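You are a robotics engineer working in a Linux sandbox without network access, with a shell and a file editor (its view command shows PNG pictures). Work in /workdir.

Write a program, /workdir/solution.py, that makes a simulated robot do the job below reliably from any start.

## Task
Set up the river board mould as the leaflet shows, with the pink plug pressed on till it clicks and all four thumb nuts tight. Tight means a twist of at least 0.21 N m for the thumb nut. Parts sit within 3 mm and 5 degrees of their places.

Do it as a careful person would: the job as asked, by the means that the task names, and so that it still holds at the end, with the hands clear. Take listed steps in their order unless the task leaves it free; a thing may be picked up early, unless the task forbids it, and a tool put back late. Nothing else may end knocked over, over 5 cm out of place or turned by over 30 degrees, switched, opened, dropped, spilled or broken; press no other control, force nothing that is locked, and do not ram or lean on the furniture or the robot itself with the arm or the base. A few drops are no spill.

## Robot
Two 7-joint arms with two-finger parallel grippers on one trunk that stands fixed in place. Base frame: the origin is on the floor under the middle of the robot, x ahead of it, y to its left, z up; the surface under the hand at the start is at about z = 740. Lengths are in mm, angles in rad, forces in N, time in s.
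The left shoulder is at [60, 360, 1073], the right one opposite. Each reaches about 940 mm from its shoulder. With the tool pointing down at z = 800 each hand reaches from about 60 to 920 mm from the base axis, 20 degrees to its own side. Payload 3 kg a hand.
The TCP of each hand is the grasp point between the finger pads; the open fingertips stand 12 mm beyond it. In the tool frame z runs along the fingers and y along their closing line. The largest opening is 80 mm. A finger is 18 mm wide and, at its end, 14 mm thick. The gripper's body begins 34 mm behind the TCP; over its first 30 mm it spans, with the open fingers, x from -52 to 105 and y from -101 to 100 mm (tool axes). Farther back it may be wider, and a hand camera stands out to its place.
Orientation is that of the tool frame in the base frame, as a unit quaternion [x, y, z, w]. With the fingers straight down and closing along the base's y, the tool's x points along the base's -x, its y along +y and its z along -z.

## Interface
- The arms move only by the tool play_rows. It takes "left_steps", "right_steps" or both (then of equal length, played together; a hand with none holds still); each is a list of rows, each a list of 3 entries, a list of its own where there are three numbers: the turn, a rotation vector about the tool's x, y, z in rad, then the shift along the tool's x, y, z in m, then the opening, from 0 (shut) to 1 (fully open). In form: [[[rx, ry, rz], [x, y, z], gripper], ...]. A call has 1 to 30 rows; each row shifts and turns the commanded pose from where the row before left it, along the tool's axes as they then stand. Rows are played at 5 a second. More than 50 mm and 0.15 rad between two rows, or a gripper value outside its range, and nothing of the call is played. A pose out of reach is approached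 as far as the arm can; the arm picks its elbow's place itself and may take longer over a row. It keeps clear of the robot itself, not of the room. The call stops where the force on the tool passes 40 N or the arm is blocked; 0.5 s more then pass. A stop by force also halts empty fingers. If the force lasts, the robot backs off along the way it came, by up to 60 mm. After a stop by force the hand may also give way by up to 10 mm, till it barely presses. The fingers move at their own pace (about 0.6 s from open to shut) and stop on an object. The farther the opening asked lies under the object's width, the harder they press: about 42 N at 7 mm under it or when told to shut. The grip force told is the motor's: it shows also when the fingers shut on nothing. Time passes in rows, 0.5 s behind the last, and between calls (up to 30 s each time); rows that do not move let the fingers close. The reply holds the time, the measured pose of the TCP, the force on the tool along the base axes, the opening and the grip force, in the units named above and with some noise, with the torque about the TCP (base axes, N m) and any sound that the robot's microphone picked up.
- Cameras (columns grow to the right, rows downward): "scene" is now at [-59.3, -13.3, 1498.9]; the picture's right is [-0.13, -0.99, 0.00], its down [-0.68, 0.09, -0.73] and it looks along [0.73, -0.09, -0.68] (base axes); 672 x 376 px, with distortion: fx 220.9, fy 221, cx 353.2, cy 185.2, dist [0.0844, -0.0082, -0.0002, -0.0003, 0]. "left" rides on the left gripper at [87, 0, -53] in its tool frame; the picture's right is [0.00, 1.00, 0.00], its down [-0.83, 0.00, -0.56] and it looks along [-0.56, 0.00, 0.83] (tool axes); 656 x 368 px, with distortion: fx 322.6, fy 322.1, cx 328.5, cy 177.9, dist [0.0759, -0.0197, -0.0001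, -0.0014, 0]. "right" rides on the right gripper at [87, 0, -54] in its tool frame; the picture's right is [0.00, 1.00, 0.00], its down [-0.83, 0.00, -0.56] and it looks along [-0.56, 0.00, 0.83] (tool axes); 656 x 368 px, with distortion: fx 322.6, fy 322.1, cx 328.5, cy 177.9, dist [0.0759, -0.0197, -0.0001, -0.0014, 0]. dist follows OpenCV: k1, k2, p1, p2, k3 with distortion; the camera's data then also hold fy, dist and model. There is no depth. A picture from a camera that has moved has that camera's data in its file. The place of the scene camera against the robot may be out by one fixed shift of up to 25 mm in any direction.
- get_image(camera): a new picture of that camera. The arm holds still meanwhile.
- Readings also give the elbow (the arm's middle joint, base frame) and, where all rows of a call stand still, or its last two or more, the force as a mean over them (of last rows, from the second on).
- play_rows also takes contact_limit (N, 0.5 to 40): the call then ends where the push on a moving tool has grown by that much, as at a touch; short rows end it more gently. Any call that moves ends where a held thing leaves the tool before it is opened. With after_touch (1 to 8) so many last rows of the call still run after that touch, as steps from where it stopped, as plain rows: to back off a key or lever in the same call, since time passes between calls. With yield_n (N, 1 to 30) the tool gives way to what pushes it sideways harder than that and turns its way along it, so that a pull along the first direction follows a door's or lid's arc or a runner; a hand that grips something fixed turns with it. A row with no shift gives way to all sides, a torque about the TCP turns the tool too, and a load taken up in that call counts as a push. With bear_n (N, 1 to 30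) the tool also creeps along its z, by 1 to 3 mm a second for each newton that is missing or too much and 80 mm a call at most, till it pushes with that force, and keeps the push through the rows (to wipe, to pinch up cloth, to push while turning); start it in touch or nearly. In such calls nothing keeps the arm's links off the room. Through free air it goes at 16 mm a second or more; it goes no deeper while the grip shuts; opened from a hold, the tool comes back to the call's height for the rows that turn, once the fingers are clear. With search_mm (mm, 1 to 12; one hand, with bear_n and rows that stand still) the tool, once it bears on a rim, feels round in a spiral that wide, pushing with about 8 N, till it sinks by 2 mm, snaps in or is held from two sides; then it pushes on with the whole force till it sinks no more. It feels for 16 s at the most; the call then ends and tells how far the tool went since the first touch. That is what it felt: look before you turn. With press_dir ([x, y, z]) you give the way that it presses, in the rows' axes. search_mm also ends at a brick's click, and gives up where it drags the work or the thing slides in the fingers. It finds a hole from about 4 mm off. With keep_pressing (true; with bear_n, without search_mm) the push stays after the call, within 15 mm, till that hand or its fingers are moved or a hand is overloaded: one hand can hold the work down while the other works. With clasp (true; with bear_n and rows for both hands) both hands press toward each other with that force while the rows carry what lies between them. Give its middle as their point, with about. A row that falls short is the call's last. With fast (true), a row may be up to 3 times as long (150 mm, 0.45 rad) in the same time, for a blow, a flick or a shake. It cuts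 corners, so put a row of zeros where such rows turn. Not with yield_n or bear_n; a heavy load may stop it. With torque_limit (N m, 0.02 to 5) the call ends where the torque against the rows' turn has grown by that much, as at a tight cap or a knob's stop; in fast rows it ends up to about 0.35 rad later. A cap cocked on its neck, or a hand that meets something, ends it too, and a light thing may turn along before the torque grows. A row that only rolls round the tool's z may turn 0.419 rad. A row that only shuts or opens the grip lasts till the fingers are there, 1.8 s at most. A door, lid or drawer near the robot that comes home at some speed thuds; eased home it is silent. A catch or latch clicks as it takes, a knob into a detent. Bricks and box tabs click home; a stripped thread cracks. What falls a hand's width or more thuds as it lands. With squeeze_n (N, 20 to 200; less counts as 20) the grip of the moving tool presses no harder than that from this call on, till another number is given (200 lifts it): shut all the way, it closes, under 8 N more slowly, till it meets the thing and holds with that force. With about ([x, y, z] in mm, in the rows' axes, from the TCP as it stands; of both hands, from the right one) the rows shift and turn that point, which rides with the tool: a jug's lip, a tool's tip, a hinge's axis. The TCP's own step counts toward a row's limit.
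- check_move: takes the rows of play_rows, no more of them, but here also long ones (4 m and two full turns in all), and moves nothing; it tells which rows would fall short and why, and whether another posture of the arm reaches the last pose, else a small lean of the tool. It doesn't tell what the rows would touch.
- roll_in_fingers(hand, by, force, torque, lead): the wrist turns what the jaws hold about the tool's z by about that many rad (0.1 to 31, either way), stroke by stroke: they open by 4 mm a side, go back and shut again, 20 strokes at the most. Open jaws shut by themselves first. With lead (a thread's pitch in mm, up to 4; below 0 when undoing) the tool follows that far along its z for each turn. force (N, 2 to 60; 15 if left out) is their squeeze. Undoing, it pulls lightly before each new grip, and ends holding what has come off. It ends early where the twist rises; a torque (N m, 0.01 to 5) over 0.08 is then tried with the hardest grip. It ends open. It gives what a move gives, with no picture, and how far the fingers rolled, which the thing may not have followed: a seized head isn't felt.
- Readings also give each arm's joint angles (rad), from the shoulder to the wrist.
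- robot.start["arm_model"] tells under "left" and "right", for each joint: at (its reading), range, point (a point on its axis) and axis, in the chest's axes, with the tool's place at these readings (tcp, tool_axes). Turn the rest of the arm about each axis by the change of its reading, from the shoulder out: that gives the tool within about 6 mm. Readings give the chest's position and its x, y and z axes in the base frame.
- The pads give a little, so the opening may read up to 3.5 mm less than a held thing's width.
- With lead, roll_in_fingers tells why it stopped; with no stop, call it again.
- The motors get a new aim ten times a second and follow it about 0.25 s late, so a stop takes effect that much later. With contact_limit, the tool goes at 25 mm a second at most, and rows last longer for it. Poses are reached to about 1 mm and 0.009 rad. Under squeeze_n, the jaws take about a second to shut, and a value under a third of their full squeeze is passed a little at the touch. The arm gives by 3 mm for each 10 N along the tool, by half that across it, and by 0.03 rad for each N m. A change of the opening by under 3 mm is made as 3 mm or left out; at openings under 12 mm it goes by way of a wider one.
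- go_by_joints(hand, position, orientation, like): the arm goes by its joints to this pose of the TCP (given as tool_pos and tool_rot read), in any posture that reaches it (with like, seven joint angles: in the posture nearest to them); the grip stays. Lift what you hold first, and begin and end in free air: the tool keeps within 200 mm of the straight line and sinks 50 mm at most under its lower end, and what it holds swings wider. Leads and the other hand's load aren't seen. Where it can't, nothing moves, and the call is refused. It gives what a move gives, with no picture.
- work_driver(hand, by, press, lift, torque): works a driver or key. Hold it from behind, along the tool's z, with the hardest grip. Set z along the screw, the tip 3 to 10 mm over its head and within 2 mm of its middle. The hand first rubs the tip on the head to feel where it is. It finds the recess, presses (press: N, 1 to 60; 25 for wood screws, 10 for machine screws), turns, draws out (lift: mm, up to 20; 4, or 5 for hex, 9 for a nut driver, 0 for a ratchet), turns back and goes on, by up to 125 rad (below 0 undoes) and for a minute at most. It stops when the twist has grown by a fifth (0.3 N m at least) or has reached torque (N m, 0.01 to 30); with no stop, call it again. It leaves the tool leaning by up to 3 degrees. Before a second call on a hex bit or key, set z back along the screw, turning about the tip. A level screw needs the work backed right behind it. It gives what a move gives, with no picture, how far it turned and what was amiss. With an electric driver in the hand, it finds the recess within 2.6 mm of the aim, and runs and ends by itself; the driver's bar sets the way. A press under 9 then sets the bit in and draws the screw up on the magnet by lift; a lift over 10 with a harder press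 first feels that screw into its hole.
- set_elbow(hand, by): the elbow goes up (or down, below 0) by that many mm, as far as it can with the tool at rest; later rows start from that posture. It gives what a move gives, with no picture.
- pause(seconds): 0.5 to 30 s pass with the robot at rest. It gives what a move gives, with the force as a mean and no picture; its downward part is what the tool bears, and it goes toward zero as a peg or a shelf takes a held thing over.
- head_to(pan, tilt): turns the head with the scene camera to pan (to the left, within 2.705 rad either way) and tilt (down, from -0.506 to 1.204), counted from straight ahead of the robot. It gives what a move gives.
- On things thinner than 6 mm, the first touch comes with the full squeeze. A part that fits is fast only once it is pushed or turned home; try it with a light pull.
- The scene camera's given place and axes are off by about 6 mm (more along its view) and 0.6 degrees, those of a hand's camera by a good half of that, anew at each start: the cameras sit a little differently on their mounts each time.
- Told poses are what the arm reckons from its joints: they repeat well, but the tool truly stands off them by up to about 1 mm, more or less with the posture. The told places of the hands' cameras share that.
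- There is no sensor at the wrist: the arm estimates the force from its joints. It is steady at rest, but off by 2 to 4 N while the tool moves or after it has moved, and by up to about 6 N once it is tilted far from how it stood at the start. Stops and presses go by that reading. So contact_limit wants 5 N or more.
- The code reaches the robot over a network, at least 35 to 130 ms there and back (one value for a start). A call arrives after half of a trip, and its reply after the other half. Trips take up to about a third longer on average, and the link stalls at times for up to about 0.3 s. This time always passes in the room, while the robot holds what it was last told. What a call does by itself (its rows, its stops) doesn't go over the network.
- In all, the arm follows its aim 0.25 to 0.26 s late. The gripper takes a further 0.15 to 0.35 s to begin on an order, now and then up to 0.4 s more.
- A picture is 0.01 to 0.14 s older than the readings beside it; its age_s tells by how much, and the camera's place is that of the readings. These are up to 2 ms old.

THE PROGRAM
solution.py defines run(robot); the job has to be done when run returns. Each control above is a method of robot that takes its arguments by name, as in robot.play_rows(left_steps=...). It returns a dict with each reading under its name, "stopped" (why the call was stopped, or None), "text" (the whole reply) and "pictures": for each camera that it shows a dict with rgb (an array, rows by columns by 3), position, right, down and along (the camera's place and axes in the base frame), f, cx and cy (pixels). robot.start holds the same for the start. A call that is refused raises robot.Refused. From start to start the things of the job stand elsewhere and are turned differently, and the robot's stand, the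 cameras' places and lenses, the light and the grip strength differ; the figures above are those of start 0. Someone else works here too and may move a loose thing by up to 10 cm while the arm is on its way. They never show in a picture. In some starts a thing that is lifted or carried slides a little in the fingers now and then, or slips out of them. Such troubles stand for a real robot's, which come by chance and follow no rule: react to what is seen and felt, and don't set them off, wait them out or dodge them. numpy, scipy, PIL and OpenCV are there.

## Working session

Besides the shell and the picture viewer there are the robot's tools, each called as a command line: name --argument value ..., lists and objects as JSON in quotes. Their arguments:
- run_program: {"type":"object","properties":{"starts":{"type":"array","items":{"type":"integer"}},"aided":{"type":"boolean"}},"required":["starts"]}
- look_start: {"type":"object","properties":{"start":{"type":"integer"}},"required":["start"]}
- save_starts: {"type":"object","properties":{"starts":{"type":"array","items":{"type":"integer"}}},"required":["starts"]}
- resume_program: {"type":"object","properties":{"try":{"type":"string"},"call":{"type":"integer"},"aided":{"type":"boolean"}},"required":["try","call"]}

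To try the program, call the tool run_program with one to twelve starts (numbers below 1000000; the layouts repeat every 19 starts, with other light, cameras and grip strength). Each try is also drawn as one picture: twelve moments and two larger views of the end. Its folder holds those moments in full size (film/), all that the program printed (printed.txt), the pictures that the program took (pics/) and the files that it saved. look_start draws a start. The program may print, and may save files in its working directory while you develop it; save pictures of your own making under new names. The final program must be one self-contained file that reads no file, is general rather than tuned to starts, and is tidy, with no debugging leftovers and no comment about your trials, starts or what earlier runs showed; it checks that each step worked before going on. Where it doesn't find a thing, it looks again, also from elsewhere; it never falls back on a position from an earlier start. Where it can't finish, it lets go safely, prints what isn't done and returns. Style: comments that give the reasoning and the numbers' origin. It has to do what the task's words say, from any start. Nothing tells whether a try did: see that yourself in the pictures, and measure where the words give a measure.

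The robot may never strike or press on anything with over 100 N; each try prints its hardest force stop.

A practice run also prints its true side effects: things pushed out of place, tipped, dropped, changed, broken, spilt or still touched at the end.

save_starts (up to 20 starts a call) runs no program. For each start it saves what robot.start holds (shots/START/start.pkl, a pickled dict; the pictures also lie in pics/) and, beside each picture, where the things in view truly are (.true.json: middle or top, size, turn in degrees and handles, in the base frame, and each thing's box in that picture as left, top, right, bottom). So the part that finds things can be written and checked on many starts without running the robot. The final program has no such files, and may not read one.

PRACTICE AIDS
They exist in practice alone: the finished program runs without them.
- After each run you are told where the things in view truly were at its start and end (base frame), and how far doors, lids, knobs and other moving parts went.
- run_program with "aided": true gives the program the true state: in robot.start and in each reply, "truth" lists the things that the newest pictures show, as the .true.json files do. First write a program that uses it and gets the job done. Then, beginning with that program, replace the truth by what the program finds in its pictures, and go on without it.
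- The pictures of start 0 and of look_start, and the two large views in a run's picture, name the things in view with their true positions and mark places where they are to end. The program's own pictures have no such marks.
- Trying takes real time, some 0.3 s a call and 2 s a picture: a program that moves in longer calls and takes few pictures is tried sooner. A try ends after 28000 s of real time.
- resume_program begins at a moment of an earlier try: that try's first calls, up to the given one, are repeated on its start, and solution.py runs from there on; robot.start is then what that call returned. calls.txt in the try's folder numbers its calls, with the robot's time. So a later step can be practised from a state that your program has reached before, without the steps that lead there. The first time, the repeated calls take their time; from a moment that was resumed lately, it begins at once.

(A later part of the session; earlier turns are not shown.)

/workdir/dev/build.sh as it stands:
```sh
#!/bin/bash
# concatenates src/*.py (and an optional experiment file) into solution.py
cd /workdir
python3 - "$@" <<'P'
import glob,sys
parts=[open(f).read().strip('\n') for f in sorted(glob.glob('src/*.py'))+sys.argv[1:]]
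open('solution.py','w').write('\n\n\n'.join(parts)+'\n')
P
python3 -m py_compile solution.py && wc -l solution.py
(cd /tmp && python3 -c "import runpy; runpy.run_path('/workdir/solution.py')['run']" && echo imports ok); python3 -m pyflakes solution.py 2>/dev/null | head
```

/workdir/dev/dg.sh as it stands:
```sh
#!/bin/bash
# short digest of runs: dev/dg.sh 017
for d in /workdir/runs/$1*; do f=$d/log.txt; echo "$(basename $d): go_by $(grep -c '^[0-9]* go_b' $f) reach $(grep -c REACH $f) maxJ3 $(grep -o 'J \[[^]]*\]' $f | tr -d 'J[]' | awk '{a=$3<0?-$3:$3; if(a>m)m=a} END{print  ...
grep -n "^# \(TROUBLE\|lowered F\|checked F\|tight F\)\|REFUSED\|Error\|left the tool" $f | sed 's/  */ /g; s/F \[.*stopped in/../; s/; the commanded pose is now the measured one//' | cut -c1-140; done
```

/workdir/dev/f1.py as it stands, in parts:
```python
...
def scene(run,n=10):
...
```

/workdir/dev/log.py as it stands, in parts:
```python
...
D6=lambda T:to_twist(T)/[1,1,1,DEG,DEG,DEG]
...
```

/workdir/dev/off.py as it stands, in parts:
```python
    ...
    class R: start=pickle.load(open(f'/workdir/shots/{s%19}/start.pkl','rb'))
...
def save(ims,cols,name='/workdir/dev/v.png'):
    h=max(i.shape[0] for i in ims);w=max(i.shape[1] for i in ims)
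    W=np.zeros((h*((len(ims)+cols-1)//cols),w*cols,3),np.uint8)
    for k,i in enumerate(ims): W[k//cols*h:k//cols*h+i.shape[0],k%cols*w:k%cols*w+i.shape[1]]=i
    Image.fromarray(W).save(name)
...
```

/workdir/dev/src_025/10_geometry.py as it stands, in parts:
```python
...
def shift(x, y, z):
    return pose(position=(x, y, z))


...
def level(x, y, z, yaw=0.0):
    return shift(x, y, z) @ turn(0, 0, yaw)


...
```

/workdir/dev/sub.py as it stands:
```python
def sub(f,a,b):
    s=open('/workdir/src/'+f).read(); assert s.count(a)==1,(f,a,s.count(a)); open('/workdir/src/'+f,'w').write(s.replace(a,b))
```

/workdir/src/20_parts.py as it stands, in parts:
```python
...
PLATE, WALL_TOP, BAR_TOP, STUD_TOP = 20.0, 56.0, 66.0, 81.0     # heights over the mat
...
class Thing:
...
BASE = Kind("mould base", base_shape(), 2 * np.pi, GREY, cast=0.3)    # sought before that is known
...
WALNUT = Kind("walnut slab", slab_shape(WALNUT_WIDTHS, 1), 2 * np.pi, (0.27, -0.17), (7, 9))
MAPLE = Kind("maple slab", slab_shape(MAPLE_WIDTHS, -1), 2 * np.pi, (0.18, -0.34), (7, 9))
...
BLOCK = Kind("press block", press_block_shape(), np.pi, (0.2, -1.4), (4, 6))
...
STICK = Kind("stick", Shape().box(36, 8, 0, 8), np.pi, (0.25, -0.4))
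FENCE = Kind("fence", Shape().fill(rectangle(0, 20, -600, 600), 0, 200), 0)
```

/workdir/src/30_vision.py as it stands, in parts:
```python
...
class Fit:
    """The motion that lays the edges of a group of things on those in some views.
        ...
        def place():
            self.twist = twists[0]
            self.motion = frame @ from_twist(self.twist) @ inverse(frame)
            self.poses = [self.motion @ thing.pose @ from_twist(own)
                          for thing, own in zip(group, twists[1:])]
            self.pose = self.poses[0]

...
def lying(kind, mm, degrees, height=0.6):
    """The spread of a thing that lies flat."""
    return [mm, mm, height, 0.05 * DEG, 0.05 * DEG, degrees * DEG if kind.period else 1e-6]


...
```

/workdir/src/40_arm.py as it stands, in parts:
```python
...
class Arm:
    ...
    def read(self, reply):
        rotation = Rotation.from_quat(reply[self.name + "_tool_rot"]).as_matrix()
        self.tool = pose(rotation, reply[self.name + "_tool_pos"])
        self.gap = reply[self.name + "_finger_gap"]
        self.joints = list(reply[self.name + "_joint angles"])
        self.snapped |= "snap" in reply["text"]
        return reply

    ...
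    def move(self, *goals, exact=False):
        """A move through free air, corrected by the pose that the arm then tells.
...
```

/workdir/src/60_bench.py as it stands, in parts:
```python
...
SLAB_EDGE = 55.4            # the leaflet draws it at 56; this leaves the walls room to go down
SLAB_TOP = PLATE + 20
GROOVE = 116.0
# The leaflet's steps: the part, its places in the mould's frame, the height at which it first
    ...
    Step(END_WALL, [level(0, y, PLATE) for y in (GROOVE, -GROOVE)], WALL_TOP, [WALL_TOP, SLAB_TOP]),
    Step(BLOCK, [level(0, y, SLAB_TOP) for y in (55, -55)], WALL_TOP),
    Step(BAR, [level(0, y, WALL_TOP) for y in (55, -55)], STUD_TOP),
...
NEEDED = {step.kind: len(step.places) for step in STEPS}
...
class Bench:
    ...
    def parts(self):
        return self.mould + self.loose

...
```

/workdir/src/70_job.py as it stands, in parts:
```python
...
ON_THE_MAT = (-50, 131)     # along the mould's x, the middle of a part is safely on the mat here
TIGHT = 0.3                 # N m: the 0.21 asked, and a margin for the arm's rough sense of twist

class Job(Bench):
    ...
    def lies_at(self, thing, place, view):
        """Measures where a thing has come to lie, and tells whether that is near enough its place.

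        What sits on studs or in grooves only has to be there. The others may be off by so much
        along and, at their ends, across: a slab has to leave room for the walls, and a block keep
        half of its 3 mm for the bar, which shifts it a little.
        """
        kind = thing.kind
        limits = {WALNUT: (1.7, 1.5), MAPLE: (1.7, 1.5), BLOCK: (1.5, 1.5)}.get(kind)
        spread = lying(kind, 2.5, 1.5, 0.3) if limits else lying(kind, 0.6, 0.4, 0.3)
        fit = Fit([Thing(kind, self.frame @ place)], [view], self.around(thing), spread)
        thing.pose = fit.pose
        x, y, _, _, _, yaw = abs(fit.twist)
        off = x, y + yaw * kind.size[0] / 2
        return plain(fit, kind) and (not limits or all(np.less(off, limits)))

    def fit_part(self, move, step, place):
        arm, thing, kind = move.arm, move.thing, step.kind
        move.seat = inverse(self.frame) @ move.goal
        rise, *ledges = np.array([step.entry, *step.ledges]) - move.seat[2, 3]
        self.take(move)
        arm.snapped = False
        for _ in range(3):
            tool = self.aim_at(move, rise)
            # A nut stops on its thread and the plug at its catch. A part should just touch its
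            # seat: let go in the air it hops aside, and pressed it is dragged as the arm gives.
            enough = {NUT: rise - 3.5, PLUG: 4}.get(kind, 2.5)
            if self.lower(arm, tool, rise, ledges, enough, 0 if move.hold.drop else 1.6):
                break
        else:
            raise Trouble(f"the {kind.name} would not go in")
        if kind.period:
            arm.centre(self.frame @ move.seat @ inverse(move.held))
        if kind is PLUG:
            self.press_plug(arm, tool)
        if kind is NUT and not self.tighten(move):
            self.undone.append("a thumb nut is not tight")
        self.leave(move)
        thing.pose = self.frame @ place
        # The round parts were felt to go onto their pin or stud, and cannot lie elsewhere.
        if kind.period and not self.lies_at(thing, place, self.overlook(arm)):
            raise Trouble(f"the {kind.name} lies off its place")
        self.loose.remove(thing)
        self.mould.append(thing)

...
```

```bash
cd /workdir; cat > /tmp/e.py <<'P'
exec(open('/workdir/dev/sub.py').read())
sub('60_bench.py','''SLAB_TOP = PLATE + 20
''','''BLOCK_Y = 55.5              # the bars lie at 55; turning the nuts draws the blocks a little inward
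SLAB_TOP = PLATE + 20
''')
sub('60_bench.py','''[level(0, y, SLAB_TOP) for y in (55, -55)]''','''[level(0, y, SLAB_TOP) for y in (BLOCK_Y, -BLOCK_Y)]''')
sub('70_job.py','''TIGHT = 0.3 ''','''SAG = 0.4                   # in coming down, a hand drifts this much away from the robot
# No stud or groove guides these parts. They may lie off by so much along and, at their ends,
# across: a slab has to leave room for the walls, and a block keep half of its 3 mm for the bar,
# which shifts it a little.
LEEWAY = {WALNUT: (1.7, 1.5), MAPLE: (1.7, 1.5), BLOCK: (1.5, 1.5)}
TIGHT = 0.3 ''')
sub('70_job.py','''        """Measures where a thing has come to lie, and tells whether that is near enough its place.

        What sits on studs or in grooves only has to be there. The others may be off by so much
        along and, at their ends, across: a slab has to leave room for the walls, and a block keep
        half of its 3 mm for the bar, which shifts it a little.
        """
        kind = thing.kind
        limits = {WALNUT: (1.7, 1.5), MAPLE: (1.7, 1.5), BLOCK: (1.5, 1.5)}.get(kind)
''','''        """Measures where a thing has come to lie, and tells whether that is near enough its place.

        What sits on studs or in grooves only has to be there.
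        """
        kind, limits = thing.kind, LEEWAY.get(thing.kind)
''')
sub('70_job.py','''        move.seat = inverse(self.frame) @ move.goal
''','''        move.seat = inverse(self.frame) @ shift(-SAG * (kind in LEEWAY), 0, 0) @ move.goal
''')
P
python3 /tmp/e.py; sed -n 1,14p src/70_job.py; dev/build.sh dev/log.py dev/x3.py
```

```text
# ---------------------------------------------------------------- the job

PITCH = 1.0                 # of the studs' M6 thread
ON_THE_MAT = (-50, 131)     # along the mould's x, the middle of a part is safely on the mat here
SAG = 0.4                   # in coming down, a hand drifts this much away from the robot
# No stud or groove guides these parts. They may lie off by so much along and, at their ends,
# across: a slab has to leave room for the walls, and a block keep half of its 3 mm for the bar,
# which shifts it a little.
LEEWAY = {WALNUT: (1.7, 1.5), MAPLE: (1.7, 1.5), BLOCK: (1.5, 1.5)}
TIGHT = 0.3                 # N m: the 0.21 asked, and a margin for the arm's rough sense of twist


class Job(Bench):
    def __init__(self, robot):
1765 solution.py
imports ok
```

run_program --starts '[40,41,42,43,44,45]'

```text
start 40: the program ran to its end; ended at 1743 s after 583 calls; force stops 0; side effects: none; picture: runs/031_start40/film.png
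truly, at the start (base frame, mm): mould base middle [703.0, -154.0, 792.0], turned -91.0 degrees; long wall middle [750.0, 31.0, 770.0], turned 179.0 degrees; end wall middle [821.0, 160.0, 770.0], turned -91.0 degrees; walnut slab middle [725.0, 94.0, 762.0], turned -1.0 degrees; press block middle [671.0, 161.0, 760.0], turned -91.0 degrees; clamp bar middle [797.0, 215.0, 765.0], turned -91.0 degrees; long wall middle [746.0, -340.0, 770.0], turned -1.0 degrees; end wall middle [815.0, -470.0, 770.0], turned -91.0 degrees; maple slab middle [721.0, -404.0, 762.0], turned 179.0 degrees; press block middle [665.0, -469.0, 760.0], turned -91.0 degrees; clamp bar middle [790.0, -525.0, 765.0], turned -91.0 degrees; thick washer middle [762.0, 273.0, 761.0], turned -91.0 degrees; thick washer middle [827.0, 273.0, 761.0], turned -91.0 degrees; thick washer middle [754.0, -583.0, 761.0], turned -91.0 degrees; thick washer middle [819.0, -583.0, 761.0], turned -91.0 degrees; thumb nut middle [669.0, 218.0, 760.0], turned -1.0 degrees
truly, at the end (base frame, mm): mould base middle [700.0, -154.0, 792.0], turned -90.0 degrees; long wall middle [633.0, -153.0, 790.0], turned -90.0 degrees; end wall middle [700.0, -38.0, 790.0], turned -91.0 degrees; walnut slab middle [666.0, -155.0, 782.0], turned -91.0 degrees; press block middle [700.0, -210.0, 800.0], turned -90.0 degrees; clamp bar middle [701.0, -100.0, 813.0], turned -91.0 degrees; long wall middle [767.0, -155.0, 790.0], turned 90.0 degrees; end wall middle [701.0, -270.0, 790.0], turned -91.0 degrees; maple slab middle [734.0, -155.0, 782.0], turned 90.0 degrees; press block middle [701.0, -99.0, 800.0], turned -90.0 degrees; clamp bar middle [700.0, -210.0, 813.0], turned -90.0 degrees; thick washer middle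 [634.0, -99.0, 819.0], turned 157.0 degrees; thick washer middle [633.0, -208.0, 819.0], turned -135.0 degrees; thick washer middle [768.0, -100.0, 819.0], turned -43.0 degrees; thick washer middle [766.0, -209.0, 819.0], turned -57.0 degrees; thumb nut middle [634.0, -99.0, 829.0], turned -59.0 degrees
Trying again: the part slipped out of the left hand.
Trying again: the part slipped out of the left hand.
Trying again: the part slipped out of the right hand.
Trying again: the part slipped out of the left hand.
The mould is set up.

start 41: the program ran to its end; ended at 1598 s after 534 calls; force stops 0; side effects: none; picture: runs/031_start41/film.png
truly, at the start (base frame, mm): mould base middle [708.0, -159.0, 792.0], turned -93.0 degrees; long wall middle [764.0, 25.0, 770.0], turned 177.0 degrees; end wall middle [841.0, 149.0, 770.0], turned -93.0 degrees; walnut slab middle [743.0, 89.0, 762.0], turned -3.0 degrees; press block middle [691.0, 158.0, 760.0], turned -93.0 degrees; clamp bar middle [819.0, 206.0, 765.0], turned -93.0 degrees; long wall middle [743.0, -347.0, 770.0], turned -3.0 degrees; end wall middle [805.0, -480.0, 770.0], turned -93.0 degrees; maple slab middle [714.0, -409.0, 762.0], turned 177.0 degrees; press block middle [655.0, -471.0, 760.0], turned -93.0 degrees; clamp bar middle [777.0, -533.0, 765.0], turned -93.0 degrees; thick washer middle [788.0, 266.0, 761.0], turned -93.0 degrees; thick washer middle [853.0, 262.0, 761.0], turned -93.0 degrees; thick washer middle [739.0, -589.0, 761.0], turned -93.0 degrees; thick washer middle [803.0, -593.0, 761.0], turned -93.0 degrees; thumb nut middle [692.0, 215.0, 760.0], turned -3.0 degrees
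truly, at the end (base frame, mm): mould base middle [705.0, -159.0, 792.0], turned -94.0 degrees; long wall middle [638.0, -154.0, 790.0], turned -94.0 degrees; end wall middle [713.0, -43.0, 790.0], turned -94.0 degrees; walnut slab middle [671.0, -158.0, 782.0], turned -94.0 degrees; press block middle [708.0, -104.0, 800.0], turned -94.0 degrees; clamp bar middle [709.0, -104.0, 813.0], turned -94.0 degrees; long wall middle [772.0, -163.0, 790.0], turned 86.0 degrees; end wall middle [697.0, -274.0, 790.0], turned -93.0 degrees; maple slab middle [739.0, -161.0, 782.0], turned 86.0 degrees; press block middle [701.0, -213.0, 800.0], turned -93.0 degrees; clamp bar middle [702.0, -213.0, 813.0], turned -94.0 degrees; thick washer middle [642.0, -100.0, 819.0], turned -124.0 degrees; thick washer middle [635.0, -209.0, 819.0], turned -139.0 degrees; thick washer middle [775.0, -109.0, 819.0], turned -45.0 degrees; thick washer middle [768.0, -218.0, 819.0], turned -63.0 degrees; thumb nut middle [775.0, -108.0, 829.0], turned -163.0 degrees
The mould is set up.

start 42: the program ran to its end; ended at 1727 s after 580 calls; force stops 0; side effects: none; picture: runs/031_start42/film.png
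truly, at the start (base frame, mm): mould base middle [730.0, -166.0, 792.0], turned -88.0 degrees; long wall middle [769.0, 21.0, 770.0], turned -178.0 degrees; end wall middle [834.0, 152.0, 770.0], turned -88.0 degrees; walnut slab middle [741.0, 83.0, 762.0], turned 2.0 degrees; press block middle [684.0, 147.0, 760.0], turned -88.0 degrees; clamp bar middle [807.0, 207.0, 765.0], turned -88.0 degrees; long wall middle [782.0, -351.0, 770.0], turned 2.0 degrees; end wall middle [857.0, -477.0, 770.0], turned -88.0 degrees; maple slab middle [759.0, -415.0, 762.0], turned -178.0 degrees; press block middle [707.0, -483.0, 760.0], turned -88.0 degrees; clamp bar middle [834.0, -533.0, 765.0], turned -88.0 degrees; thick washer middle [770.0, 263.0, 761.0], turned -88.0 degrees; thick washer middle [835.0, 266.0, 761.0], turned -88.0 degrees; thick washer middle [801.0, -592.0, 761.0], turned -88.0 degrees; thick washer middle [866.0, -590.0, 761.0], turned -88.0 degrees; thumb nut middle [679.0, 204.0, 760.0], turned 2.0 degrees
truly, at the end (base frame, mm): mould base middle [728.0, -167.0, 792.0], turned -88.0 degrees; long wall middle [661.0, -169.0, 790.0], turned -88.0 degrees; end wall middle [724.0, -51.0, 790.0], turned -88.0 degrees; walnut slab middle [694.0, -169.0, 782.0], turned -88.0 degrees; press block middle [730.0, -222.0, 800.0], turned -88.0 degrees; clamp bar middle [725.0, -112.0, 813.0], turned -88.0 degrees; long wall middle [796.0, -164.0, 790.0], turned 92.0 degrees; end wall middle [732.0, -282.0, 790.0], turned -88.0 degrees; maple slab middle [762.0, -166.0, 782.0], turned 92.0 degrees; press block middle [726.0, -112.0, 800.0], turned -87.0 degrees; clamp bar middle [730.0, -221.0, 813.0], turned -88.0 degrees; thick washer middle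 [660.0, -115.0, 819.0], turned -100.0 degrees; thick washer middle [663.0, -224.0, 819.0], turned -107.0 degrees; thick washer middle [797.0, -219.0, 819.0], turned -51.0 degrees; thick washer middle [793.0, -110.0, 819.0], turned -49.0 degrees; thumb nut middle [659.0, -114.0, 829.0], turned -54.0 degrees
Trying again: the thumb nut is not where it was.
Trying again: the fingers met something beside the thumb nut.
Trying again: the fingers met something beside the thumb nut.
Trying again: the fingers met something beside the thumb nut.
The mould is set up.

start 43: the program ran to its end; ended at 1619 s after 520 calls; force stops 0; side effects: none; picture: runs/031_start43/film.png
truly, at the start (base frame, mm): mould base middle [714.0, -136.0, 792.0], turned -92.0 degrees; long wall middle [767.0, 48.0, 770.0], turned 178.0 degrees; end wall middle [842.0, 174.0, 770.0], turned -92.0 degrees; walnut slab middle [744.0, 112.0, 762.0], turned -2.0 degrees; press block middle [692.0, 180.0, 760.0], turned -92.0 degrees; clamp bar middle [819.0, 230.0, 765.0], turned -92.0 degrees; long wall middle [752.0, -324.0, 770.0], turned -2.0 degrees; end wall middle [816.0, -455.0, 770.0], turned -92.0 degrees; maple slab middle [724.0, -386.0, 762.0], turned 178.0 degrees; press block middle [666.0, -449.0, 760.0], turned -92.0 degrees; clamp bar middle [789.0, -509.0, 765.0], turned -92.0 degrees; thick washer middle [786.0, 290.0, 761.0], turned -92.0 degrees; thick washer middle [851.0, 287.0, 761.0], turned -92.0 degrees; thick washer middle [752.0, -566.0, 761.0], turned -92.0 degrees; thick washer middle [817.0, -568.0, 761.0], turned -92.0 degrees; thumb nut middle [691.0, 237.0, 760.0], turned -2.0 degrees
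truly, at the end (base frame, mm): mould base middle [712.0, -136.0, 792.0], turned -93.0 degrees; long wall middle [645.0, -132.0, 790.0], turned -93.0 degrees; end wall middle [717.0, -20.0, 790.0], turned -93.0 degrees; walnut slab middle [677.0, -135.0, 782.0], turned -93.0 degrees; press block middle [714.0, -80.0, 800.0], turned -92.0 degrees; clamp bar middle [715.0, -80.0, 813.0], turned -93.0 degrees; long wall middle [779.0, -138.0, 790.0], turned 87.0 degrees; end wall middle [707.0, -251.0, 790.0], turned -92.0 degrees; maple slab middle [745.0, -138.0, 782.0], turned 87.0 degrees; press block middle [709.0, -190.0, 800.0], turned -93.0 degrees; clamp bar middle [709.0, -190.0, 813.0], turned -92.0 degrees; thick washer middle [647.0, -77.0, 819.0], turned -123.0 degrees; thick washer middle [643.0, -187.0, 819.0], turned -162.0 degrees; thick washer middle [776.0, -193.0, 819.0], turned -57.0 degrees; thick washer middle [782.0, -84.0, 819.0], turned -43.0 degrees; thumb nut middle [781.0, -84.0, 829.0], turned -152.0 degrees
Trying again: the part slipped out of the left hand.
The mould is set up.

start 44: the program ran to its end; ended at 1597 s after 511 calls; force stops 0; side effects: none; picture: runs/031_start44/film.png
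truly, at the start (base frame, mm): mould base middle [732.0, -133.0, 792.0], turned -92.0 degrees; long wall middle [782.0, 51.0, 770.0], turned 178.0 degrees; end wall middle [856.0, 178.0, 770.0], turned -92.0 degrees; walnut slab middle [759.0, 115.0, 762.0], turned -2.0 degrees; press block middle [706.0, 183.0, 760.0], turned -92.0 degrees; clamp bar middle [833.0, 234.0, 765.0], turned -92.0 degrees; long wall middle [771.0, -320.0, 770.0], turned -2.0 degrees; end wall middle [837.0, -451.0, 770.0], turned -92.0 degrees; maple slab middle [744.0, -383.0, 762.0], turned 178.0 degrees; press block middle [687.0, -447.0, 760.0], turned -92.0 degrees; clamp bar middle [811.0, -506.0, 765.0], turned -92.0 degrees; thick washer middle [800.0, 293.0, 761.0], turned -92.0 degrees; thick washer middle [865.0, 291.0, 761.0], turned -92.0 degrees; thick washer middle [774.0, -563.0, 761.0], turned -92.0 degrees; thick washer middle [839.0, -565.0, 761.0], turned -92.0 degrees; thumb nut middle [705.0, 240.0, 760.0], turned -2.0 degrees
truly, at the end (base frame, mm): mould base middle [731.0, -133.0, 792.0], turned -92.0 degrees; long wall middle [663.0, -131.0, 790.0], turned -91.0 degrees; end wall middle [734.0, -17.0, 790.0], turned -91.0 degrees; walnut slab middle [695.0, -133.0, 782.0], turned -91.0 degrees; press block middle [732.0, -78.0, 800.0], turned -92.0 degrees; clamp bar middle [732.0, -78.0, 813.0], turned -91.0 degrees; long wall middle [797.0, -134.0, 790.0], turned 88.0 degrees; end wall middle [728.0, -248.0, 790.0], turned -91.0 degrees; maple slab middle [765.0, -134.0, 782.0], turned 89.0 degrees; press block middle [730.0, -188.0, 800.0], turned -91.0 degrees; clamp bar middle [728.0, -188.0, 813.0], turned -92.0 degrees; thick washer middle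 [665.0, -76.0, 819.0], turned -121.0 degrees; thick washer middle [663.0, -187.0, 819.0], turned -136.0 degrees; thick washer middle [796.0, -189.0, 819.0], turned -53.0 degrees; thick washer middle [799.0, -80.0, 819.0], turned -39.0 degrees; thumb nut middle [799.0, -80.0, 829.0], turned -156.0 degrees
Trying again: the mould is not where it was.
The mould is set up.

start 45: the program ran to its end; ended at 1572 s after 513 calls; force stops 0; side effects: none; picture: runs/031_start45/film.png
truly, at the start (base frame, mm): mould base middle [722.0, -154.0, 792.0], turned -90.0 degrees; long wall middle [766.0, 32.0, 770.0], turned -180.0 degrees; end wall middle [836.0, 162.0, 770.0], turned -90.0 degrees; walnut slab middle [741.0, 95.0, 762.0], turned 0.0 degrees; press block middle [686.0, 161.0, 760.0], turned -90.0 degrees; clamp bar middle [810.0, 216.0, 765.0], turned -90.0 degrees; long wall middle [768.0, -340.0, 770.0], turned 0.0 degrees; end wall middle [838.0, -468.0, 770.0], turned -90.0 degrees; maple slab middle [743.0, -403.0, 762.0], turned -180.0 degrees; press block middle [688.0, -469.0, 760.0], turned -90.0 degrees; clamp bar middle [813.0, -524.0, 765.0], turned -90.0 degrees; thick washer middle [775.0, 274.0, 761.0], turned -90.0 degrees; thick washer middle [840.0, 275.0, 761.0], turned -90.0 degrees; thick washer middle [778.0, -582.0, 761.0], turned -90.0 degrees; thick washer middle [843.0, -581.0, 761.0], turned -90.0 degrees; thumb nut middle [682.0, 218.0, 760.0], turned 0.0 degrees
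truly, at the end (base frame, mm): mould base middle [720.0, -154.0, 792.0], turned -90.0 degrees; long wall middle [653.0, -154.0, 790.0], turned -89.0 degrees; end wall middle [720.0, -38.0, 790.0], turned -90.0 degrees; walnut slab middle [685.0, -156.0, 782.0], turned -90.0 degrees; press block middle [720.0, -209.0, 800.0], turned -90.0 degrees; clamp bar middle [719.0, -99.0, 813.0], turned -90.0 degrees; long wall middle [787.0, -153.0, 790.0], turned 90.0 degrees; end wall middle [721.0, -270.0, 790.0], turned -90.0 degrees; maple slab middle [753.0, -154.0, 782.0], turned 90.0 degrees; press block middle [720.0, -96.0, 800.0], turned -91.0 degrees; clamp bar middle [720.0, -209.0, 813.0], turned -90.0 degrees; thick washer middle [652.0, -99.0, 819.0], turned -134.0 degrees; thick washer middle [653.0, -209.0, 819.0], turned -135.0 degrees; thick washer middle [787.0, -209.0, 819.0], turned -59.0 degrees; thick washer middle [786.0, -99.0, 819.0], turned -54.0 degrees; thumb nut middle [652.0, -99.0, 829.0], turned -56.0 degrees
Trying again: the mould is not where it was.
The mould is set up.
```

```bash
cd /workdir; dev/dg.sh 031 | cut -c1-120; f=runs/031_start45/log.txt; n=$(grep -n "==== press block" $f | cut -d: -f1 | head -1); awk -v n=$n 'NR>=n' $f | grep -n "^#\|lies_at\|inspect" | grep -v "# held" | sed 's/  */ /g' | cut -c1-130 | head -60
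```

```text
031_start40: go_by 10 reach 0 maxJ3 0.8 tight 4 3 thuds
456:266 play {left: 11} t 526.8 [791.9 216. 865.8] .. row 8 (left hand): the held thing left the tool 
457:# TROUBLE take the part slipped out of the left hand
564:332 play {left: 19} t 660.0 [722.7 155.2 884.2] .. row 7 (left hand): the held thing left the tool heard: thud
565:# TROUBLE fit_part the part slipped out of the left hand
707:421 play {right: 18} t 828.4 [ 699.1 -309.8 886.6] .. row 11 (right hand): the held thing left the tool heard: thud
708:# TROUBLE fit_part the part slipped out of the right hand
863:522 play {left: 11} t 1465.6 [691. 277.5 885.6] .. row 10 (left hand): the held thing left the tool heard: thud
864:# TROUBLE take the part slipped out of the left hand
031_start41: go_by 13 reach 0 maxJ3 1. tight 4 0 thuds
105:# lowered False rise -0.0 [ 1.45 -0.66 4.26 -0.33 -0.33 -0.06]
031_start42: go_by 9 reach 0 maxJ3 0.7 tight 4 0 thuds
728:# TROUBLE take the thumb nut is not where it was
756:# TROUBLE take the fingers met something beside the thumb nut
783:# TROUBLE take the fingers met something beside the thumb nut
810:# TROUBLE take the fingers met something beside the thumb nut
031_start43: go_by 10 reach 0 maxJ3 0.8 tight 4 0 thuds
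335:199 play {left: 11} t 423.7 [685.8 180.6 844.2] .. row 7 (left hand): the held thing left the tool 
336:# TROUBLE take the part slipped out of the left hand
031_start44: go_by 9 reach 0 maxJ3 0.8 tight 4 0 thuds
90:# TROUBLE fit_part the mould is not where it was
031_start45: go_by 7 reach 0 maxJ3 0.7 tight 4 0 thuds
90:# TROUBLE fit_part the mould is not where it was
1:# ==== press block [ -36. -315.] -> [ 0. 55.5] right [ 0. 0. 16.] [ 0.34 -0. 0. ] 577.49
33:# lowered True rise 16.0 [ 0.07 0.15 0.21 0.04 -0.06 0. ]
39: fit 103 lies_at press block 1 sup 0.94 [ 0.7 0.41 -0.08 -0. 0. -0.11] 0.0s
40:# checked True press block [ 0.7 0.41 -0.08 -0. 0. -0.11] sup 0.94
41:# ==== press block [-34. 316.] -> [ 0. -55.5] right [-21.5 0. 15.59] [ 0.47 -0. -15. ] 604.37
69:# lowered True rise 15.57 [-0.84 -0.23 0.57 -0.04 0.11 -0.03]
76: fit 115 lies_at press block 1 sup 0.88 [-0.11 0.3 -0.05 -0. 0. 0.14] 0.1s
77:# checked True press block [-0.11 0.3 -0.05 -0. 0. 0.14] sup 0.88
78:# ==== clamp bar [ 89. -370.] -> [ 0. -55.] right [-20. 0. 14.] [ 0.4 -0. 0. ] 629.12
108:# lowered True rise 24.9 [ 0.58 -0.14 0.44 0.06 -0.21 0. ]
114: fit 127 lies_at clamp bar 1 sup 0.93 [-0.07 -0.22 -0.02 -0. -0. -0.12] 0.1s
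115:# checked True clamp bar [-0.07 -0.22 -0.02 -0. -0. -0.12] sup 0.93
116:# ==== clamp bar [ 92. 370.] -> [ 0. 55.] left [-11.38 0. 13.82] [ 0.52 -0. -10. ] 655.99
150:# lowered True rise 23.34 [-0.41 -0.24 0.2 -0.2 0.22 -0.02]
156: fit 139 lies_at clamp bar 1 sup 0.98 [-0.49 0.1 -0.1 -0. -0.01 -0.02] 0.1s
157:# checked True clamp bar [-0.49 0.1 -0.1 -0. -0.01 -0.02] sup 0.98
158:# ==== washer [ 53. -429.] -> [ 67. -55.] right [0. 0. 9.] [15.42 -0. 0. ] 693.28
192:# lowered True rise 9.9 [ 0.56 0.31 -0.4 -0.33 0.47 0.07]
195:# ==== washer [ 57. 428.] -> [-67. 55.] left [0. 0. 9.] [-44.56 -0. -0. ] 723.82
230:# lowered True rise 9.9 [ 0.25 -0.33 0.06 -0.03 0.05 0.17]
233:# ==== washer [ 120. -428.] -> [67. 55.] right [-1.9 0. 8.59] [ 15.26 -0. -15. ] 751.68
268:# wiggle at 89.8 moved [ 0.6 -0.5 -4.7]
270:# lowered True rise 7.57 [-0.46 -0.1 -0. 0.07 -0.35 0.17]
273:# ==== washer [122. 428.] -> [-67. -55.] left [-1.9 0. 8.59] [-44.51 0. -15. ] 793.33
308:# lowered True rise 7.57 [ 0.3 0.3 0.53 -0.04 -0.28 -0.2 ]
311:# ==== thumb nut [ -38. -372.] -> [-67. -55.] right [ 0. 0. 16.] [15.29 -0. 0. ] 820.43
343:# lowered True rise 12.0 [-0.1 0.04 6.46 -0.12 -0.04 -0.14]
350:# tight True [ 721.91 -153.38 751.19 -0. 0. 0.54]
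353:# ==== thumb nut [ -17. -431.] -> [ 67. -55.] right [ 0. 0. 16.] [15.54 -0. 0. ] 1053.74
385:# lowered True rise 12.0 [ 0.37 0.02 6.54 0.28 0.17 -0.12]
395:# tight True [ 720.7 -154.01 751.19 -0. 0. 0.05]
398:# ==== thumb nut [-38. 373.] -> [-67. 55.] left [ 0. 0. 16.] [-44.95 -0. -0. ] 1277.67
431:# lowered True rise 12.0 [-0.07 -0.34 6.88 0.28 0.11 -0.23]
439:# tight True [ 720.36 -153.98 751.19 -0. 0. -0.16]
442:# ==== STAGE thumb nut 0
460:# staged [-20. 180. 0. 0. 0. -75.] 15.97
461:# ==== thumb nut [-20. 180.] -> [67. 55.] right [ 0. 0. 16.] [14.84 -0. 0. ] 1507.3
491:# lowered True rise 12.0 [ 1.09 0.65 6.05 -0.11 0.11 0.05]
497:# tight True [ 719.75 -154.49 751.19 -0. 0. 0.12]
506: fit 226 inspect plug 1 sup 0.93 [-0.59 -0.04 -0.08 0. -0. -0. ] 0.1s
507: fit 227 inspect walnut slab 1 sup 0.95 [-0.84 0.52 0.02 -0. -0. -0.13] 0.1s
508: fit 228 inspect maple slab 1 sup 0.99 [-0.32 -0.07 -0.23 -0. -0.01 -0.23] 0.1s
509: fit 229 inspect long wall 1 sup 0.96 [ 1.22 -0.37 -0. -0. 0. 0.03] 0.2s
510: fit 230 inspect long wall 1 sup 1.00 [-1.11 0.05 -0.1 0. 0.01 0.15] 0.1s
511: fit 231 inspect end wall 1 sup 0.95 [-0.07 0.1 -0.22 0. 0. -0.02] 0.1s
512: fit 232 inspect end wall 1 sup 0.97 [ 0.25 0.03 0. -0.01 0. -0.2 ] 0.1s
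513: fit 233 inspect press block 1 sup 0.78 [-0.05 -0.43 -0.04 0. -0. 0.08] 0.1s
514: fit 234 inspect press block 1 sup 1.00 [ 0.16 0.17 0.03 0. -0. 0.04] 0.1s
515: fit 235 inspect clamp bar 1 sup 0.97 [ 0.17 0.35 -0.29 -0.01 -0.01 0.07] 0.1s
516: fit 236 inspect clamp bar 1 sup 0.98 [-0.02 0.19 -0.07 -0. -0.01 -0.09] 0.1s
517: fit 237 inspect washer 1 sup 0.00 [0. 0. 0. 0. 0. 0.] 0.0s
518: fit 238 inspect washer 1 sup 0.00 [0. 0. 0. 0. 0. 0.] 0.0s
519: fit 239 inspect washer 1 sup 0.00 [0. 0. 0. 0. 0. 0.] 0.0s
520: fit 240 inspect washer 1 sup 0.00 [0. 0. 0. 0. 0. 0.] 0.0s
521: fit 241 inspect thumb nut 1 sup 0.96 [-0.6 0.41 -0.1 -0. -0. -0. ] 0.1s
522: fit 242 inspect thumb nut 1 sup 0.96 [-0.17 -0.17 -0.04 -0. 0. 0. ] 0.1s
523: fit 243 inspect thumb nut 1 sup 0.98 [-0.12 0.69 -0. -0. -0. -0. ] 0.1s
524: fit 244 inspect thumb nut 1 sup 0.96 [ 0.24 0.18 0.05 -0. 0. 0. ] 0.1s
526:# END 1724.42
```

```bash
cd /workdir; cat > dev/g4.py <<'P'
__name__='x'; exec(open('/workdir/dev/f1.py').read())
K={k.name:k for k in [BASE,STICK,FENCE,*NEEDED]}
run=sys.argv[1]; s,R,arms,V=scene(run); idx={r['id']:i for i,r in enumerate(R['views'])}
ims=[]
for f in R['fits']:
    if f['by']!='find_mould' or sum(n=='press block' for n,_ in f['group'])<1: continue
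    T=[Thing(K[n],f['motion']@p) for n,p in f['group']]; v=V[idx[f['views'][-1][0]]](); B=T[0].pose
    T=[Thing(t.kind,p) for t,p in zip(T,Fit(T,[v],[],[.5,.5,.5,1e-4,1e-4,.002]).poses)]; B=T[0].pose
    out=[]
    for t in T:
        if t.kind is BLOCK:
            y=np.sign((inverse(B)@t.pose)[1,3]); g=Thing(BLOCK,B@level(0,55*y,40))
            fit=Fit([g],[v],[x for x in T if x is not t],lying(BLOCK,2,1,.1)); out.append('%s sup %.2f'%(D6(inverse(B)@fit.pose)[[0,1,5]].round(1),fit.support))
    print(f['views'][-1][0],len(T),*out)
    if len(T)==20: ims.append(cv2.resize(np.clip(v.image,0,255).astype(np.uint8)[40:330,130:530],None,fx=1.7,fy=1.7,interpolation=cv2.INTER_CUBIC))
save(ims,2)
P
python3 dev/g4.py 31_45
```

```text
246 9 [ 0.6 56.  -0.2] sup 1.00
248 9 [ 0.9 56.3 -0.3] sup 1.00
255 9 [ 0.7 55.9 -0.1] sup 0.96
265 10 [ 0.6 55.9 -0. ] sup 0.98 [  0.  -55.2   0.2] sup 1.00
267 10 [ 0.7 56.  -0.1] sup 0.99 [ -1.3 -46.8  -0.2] sup 0.33
275 10 [ 0.8 55.9 -0.1] sup 0.96 [  0.1 -58.6  -0.1] sup 0.58
287 11 [ 0.5 56.  -0.1] sup 0.93 [  0.5 -55.3   0. ] sup 1.00
289 11 [-2.9 53.7  0.2] sup 0.07 [  0.7 -55.8   0. ] sup 1.00
299 11 [-1.9 58.  -0.1] sup 0.49 [  0.2 -55.2   0.1] sup 1.00
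311 12 [-3.  55.4 -0.1] sup 0.95 [  0. -55.   0.] sup 0.00
313 12 [-1.4 55.7  0.1] sup 0.94 [ -0. -55.   0.] sup 1.00
334 13 [-0.2 54.3 -0.1] sup 0.20 [  0.3 -55.7   0.1] sup 1.00
337 13 [-1.  58.9 -1.2] sup 0.95 [  0. -55.   0.] sup 0.00
356 14 [-1.4 56.6  0.3] sup 0.67 [ -0.  -55.1  -0. ] sup 1.00
358 14 [ 0.5 56.5  0.9] sup 0.00 [ -0. -55.  -0.] sup 1.00
381 15 [ 0. 55.  0.] sup 0.00 [  0.6 -55.7   0.2] sup 1.00
383 15 [ 0. 55.  0.] sup 0.00 [  0.5 -55.4   0.3] sup 1.00
404 16 [-0.  55.5 -0.1] sup 0.90 [  0. -55.  -0.] sup 0.00
406 16 [-0.  55.5 -0.2] sup 0.94 [ -0. -55.  -0.] sup 0.00
426 17 [-3.3 55.3 -0.1] sup 0.93 [ -0. -55.   0.] sup 0.00
428 17 [-1.6 55.6 -0.1] sup 0.95 [ -0.  -54.9   0. ] sup 1.00
456 18 [-0.8 58.9 -1.2] sup 0.93 [  0.9 -55.3  -0.1] sup 0.13
458 18 [-0.8 58.9 -1.2] sup 0.98 [  1.  -55.7   0.2] sup 1.00
496 19 [ 0.2 56.7  0.7] sup 0.70 [  0.3 -54.8   0. ] sup 1.00
498 19 [-0.  57.5  0.4] sup 0.00 [  0.4 -55.6   0.5] sup 1.00
510 20 [ 0.5 56.9  0.4] sup 1.00 [  0.2 -55.5   0.2] sup 1.00
512 20 [-1.9 55.3 -0. ] sup 0.95 [  0.2 -54.7   0.1] sup 1.00
```

View /workdir/dev/v.png

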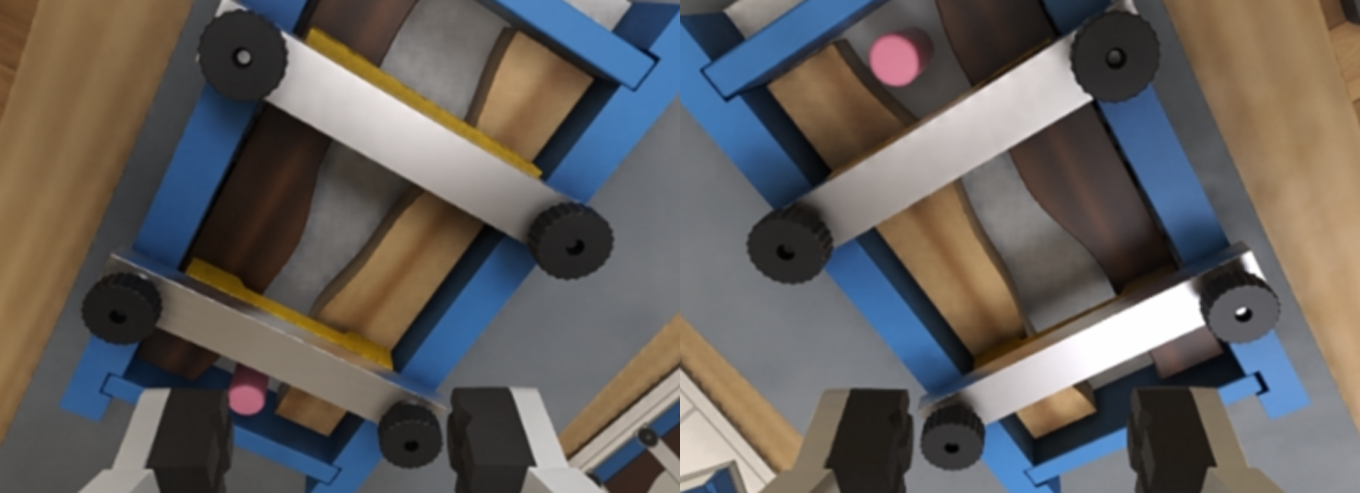

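```bash
cd /workdir; cat > dev/x10.py <<'P'
def _run(robot):
    robot.pause(seconds=0.5)
P
dev/build.sh dev/log.py dev/x3.py dev/x10.py; grep -n "^[0-9]* roll\|==== thumb" runs/031_start45/log.txt | sed 's/  */ /g; s/{hand: //; s/, lead.*} t/ t/; s/F .*gap//; s/the twist at.*asked for fin/TIGHT fin/' | cut -d: -f2- | cut -c1-120
```

```text
1769 solution.py
imports ok
# ==== thumb nut [ -38. -372.] -> [-67. -55.] right [ 0. 0. 16.] [15.29 -0. 0. ] 820.43
412 roll right, by: 31 t 833.6 [ 654.2 -208.9 839.5]  41.9 0.0 fingers rolled: 17.977 | strokes: 7
413 roll right, by: 31 t 896.8 [ 654.1 -208.5 837.7]  41.9 0.1 fingers rolled: 15.708 | strokes: 6
414 roll right, by: 31 t 932.4 [ 653.8 -208.9 837.9]  41.7 0.1 TIGHT fingers rolled: 4.084 | strokes: 4 | stopped: the t
# ==== thumb nut [ -17. -431.] -> [ 67. -55.] right [ 0. 0. 16.] [15.54 -0. 0. ] 1053.74
441 roll right, by: 31 t 1035.3 [ 787.7 -209. 838. ]  41.9 0.1 fingers rolled: 17.802 | strokes: 7
442 roll right, by: 31 t 1099.2 [ 787.6 -208.9 836.1]  41.9 0.0 fingers rolled: 15.708 | strokes: 6
443 roll right, by: 31 t 1134.9 [ 787.8 -209.2 835.9]  41.9 0.0 TIGHT fingers rolled: 4.538 | strokes: 4 | stopped: the 
# ==== thumb nut [-38. 373.] -> [-67. 55.] left [ 0. 0. 16.] [-44.95 -0. -0. ] 1277.67
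469 roll left, by: 31 t 1238.3 [653.2 -98.9 840.4]  41.7 0.0 fingers rolled: 19.199 | strokes: 7
470 roll left, by: 31 t 1301.2 [653.4 -99.4 838.9]  41.7 0.1 fingers rolled: 15.708 | strokes: 6
471 roll left, by: 31 t 1335.4 [652.9 -98.9 838.4]  41.7 0.1 TIGHT fingers rolled: 3.194 | strokes: 4 | stopped: the twi
# ==== thumb nut [-20. 180.] -> [67. 55.] right [ 0. 0. 16.] [14.84 -0. 0. ] 1507.3
504 roll right, by: 31 t 1456.8 [786.5 -99.8 839.1]  41.9 0.0 fingers rolled: 17.453 | strokes: 7
505 roll right, by: 31 t 1519.9 [786.5 -98.4 836.9]  41.9 0.1 fingers rolled: 15.708 | strokes: 6
506 roll right, by: 31 t 1555.4 [786.6 -99. 836.4]  41.9 0.0 TIGHT fingers rolled: 4.992 | strokes: 4 | stopped: the twi
```

resume_program --try "031_start45" --call 404 --aided true

```text
start 45: the program ran to its end; ended at 759 s after 1 calls; force stops 0; side effects: rm nut2 is still touched; picture: runs/032_start45/film.png
truly, at the start (base frame, mm): mould base middle [722.0, -154.0, 792.0], turned -90.0 degrees; long wall middle [766.0, 32.0, 770.0], turned -180.0 degrees; end wall middle [836.0, 162.0, 770.0], turned -90.0 degrees; walnut slab middle [741.0, 95.0, 762.0], turned 0.0 degrees; press block middle [686.0, 161.0, 760.0], turned -90.0 degrees; clamp bar middle [810.0, 216.0, 765.0], turned -90.0 degrees; long wall middle [768.0, -340.0, 770.0], turned 0.0 degrees; end wall middle [838.0, -468.0, 770.0], turned -90.0 degrees; maple slab middle [743.0, -403.0, 762.0], turned -180.0 degrees; press block middle [688.0, -469.0, 760.0], turned -90.0 degrees; clamp bar middle [813.0, -524.0, 765.0], turned -90.0 degrees; thick washer middle [775.0, 274.0, 761.0], turned -90.0 degrees; thick washer middle [840.0, 275.0, 761.0], turned -90.0 degrees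; thick washer middle [778.0, -582.0, 761.0], turned -90.0 degrees; thick washer middle [843.0, -581.0, 761.0], turned -90.0 degrees; thumb nut middle [682.0, 218.0, 760.0], turned 0.0 degrees
truly, at the end (base frame, mm): mould base middle [722.0, -154.0, 792.0], turned -90.0 degrees; long wall middle [655.0, -153.0, 790.0], turned -89.0 degrees; end wall middle [721.0, -38.0, 790.0], turned -90.0 degrees; walnut slab middle [687.0, -155.0, 782.0], turned -90.0 degrees; press block middle [722.0, -209.0, 800.0], turned -89.0 degrees; clamp bar middle [721.0, -99.0, 813.0], turned -90.0 degrees; long wall middle [789.0, -153.0, 790.0], turned 90.0 degrees; end wall middle [723.0, -270.0, 790.0], turned -90.0 degrees; maple slab middle [755.0, -153.0, 782.0], turned 90.0 degrees; press block middle [721.0, -95.0, 800.0], turned -91.0 degrees; clamp bar middle [722.0, -209.0, 813.0], turned -90.0 degrees; thick washer middle [654.0, -99.0, 819.0], turned -135.0 degrees; thick washer middle [655.0, -209.0, 819.0], turned -135.0 degrees; thick washer middle [790.0, -209.0, 819.0], turned -58.0 degrees; thumb nut middle [682.0, 218.0, 760.0], turned 0.0 degrees; thumb nut middle [705.0, 277.0, 760.0], turned 0.0 degrees
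```

```bash
cd /workdir; f=runs/031_start45/log.txt; n=$(grep -n "==== clamp bar" $f | cut -d: -f1 | tail -1); sed -n "$n,$((n+42))p" $f | grep -v genexpr | sed 's/  */ /g; s/J \[[^]]*\]//' | cut -c1-150
```

```text
# ==== clamp bar [ 92. 370.] -> [ 0. 55.] left [-11.38 0. 13.82] [ 0.52 -0. -10. ] 655.99
276 play {right: 13} t 544.0 [ 438.4 -450.1 1031.1] F [-1. 0.6 -0.3]  gap 29.5 0.2 
277 go_b {hand: right, position: [440.0, -449.9, 1032.9], like: [0.13, 0.17, 0.09, 1.82, -0.02, 1.15, 0.22], orientation: [0.0, 1.0, 0.0, 0.0]} t 546.
278 play {left: 14} t 549.3 [800. 217.2 885.2] F [-0.3 0. 0.3]  gap 34.4 0.1 
279 image left
 fit 128 approach clamp bar 1 sup 1.00 [ 0.18 -0.35 -0.13 -0. -0. 0.07] 0.1s
280 play {left: 5} t 551.0 [799.8 217.2 799.9] F [-2.4 1.3 -0.1]  gap 34.4 0.0 
281 image left
 fit 129 approach clamp bar 1 sup 1.00 [-0.16 -0.09 0.46 0. -0.01 0.02] 0.1s
282 play {left: 9, contact_limit: 10} t 553.4 [800.1 217.2 772.1] F [-2.4 1.1 0.4]  gap 34.4 0.1 
283 play {left: 3} t 555.0 [800.1 217.2 772.1] F [-2.2 0.7 0.2]  gap 23.6 31.4 
284 play {left: 11} t 557.7 [800.3 217.3 885.3] F [-0.7 0.9 -0.2]  gap 23.6 32.3 
285 image left
# held [ 0.58 0.08 -1.43 -0.02 0.05 0.22] sup 1.00 1.00
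286 play {left: 19} t 562.2 [ 678. -148.9 885.6] F [-2.6 0.9 0.8]  gap 23.6 31.9 
287 image left
# held [ 0.53 0.08 -1.52 -0.04 0.1 0.18] sup 0.99 1.00
 fit 134 find_mould mould base 11 sup 0.97 [ 0.2 0. 0.26 0. -0. -0.12] 0.7s
288 play {left: 7} t 564.8 [712.6 -98.4 852.6] F [-1.4 -0.3 -1.1]  gap 23.6 32.2 
289 image left
# held [ 0.53 0.06 -1.59 -0.04 0.09 0.2 ] sup 1.00 1.00
 fit 137 find_mould mould base 11 sup 0.82 [-0.08 -0.05 0.35 -0. -0. -0.01] 0.9s
290 play {left: 3} t 567.0 [712.7 -98.2 847.6] F [-1.2 0.7 -1.2]  gap 23.6 32.3 
291 play {left: 3} t 568.1 [710.7 -99. 848.2] F [-0.9 -0.1 -0.8]  gap 23.6 32.4 
292 play {left: 3} t 569.3 [710.7 -98.9 847.9] F [-1.2 -1.3 -0.5]  gap 23.6 32.1 
293 play {left: 3} t 570.4 [710.6 -98.9 848. ] F [-1.4 -1. -1.5]  gap 23.6 32.0 
294 play {left: 3} t 571.6 [710.7 -99.1 847.6] F [-1.5 0.2 -1. ]  gap 23.6 31.4 
295 play {left: 19, contact_limit: 8} t 575.9 [710.4 -99.2 821.4] F [2.1 1.8 0.9]  gap 23.6 32.4 
# lowered True rise 23.34 [-0.41 -0.24 0.2 -0.2 0.22 -0.02]
296 play {left: 3} t 577.5 [710.3 -99.3 821.2] F [-0.9 1. 3.1]  gap 29.5 0.1 
297 play {left: 7} t 579.4 [710.7 -98.9 885.7] F [-2.5 0.3 1.6]  gap 29.5 0.0 
298 play {left: 5} t 581.0 [ 642.9 -152.5 928.9] F [-3. -0.5 -0.5]  gap 29.5 0.0 
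299 image left
 fit 138 find_mould mould base 11 sup 0.96 [ 0.45 0.48 0.15 0.01 -0. 0.04] 0.5s
 fit 139 lies_at clamp bar 1 sup 0.98 [-0.49 0.1 -0.1 -0. -0.01 -0.02] 0.1s
# checked True clamp bar [-0.49 0.1 -0.1 -0. -0.01 -0.02] sup 0.98
# ==== washer [ 53. -429.] -> [ 67. -55.] right [0. 0. 9.] [15.42 -0. 0. ] 693.28
```

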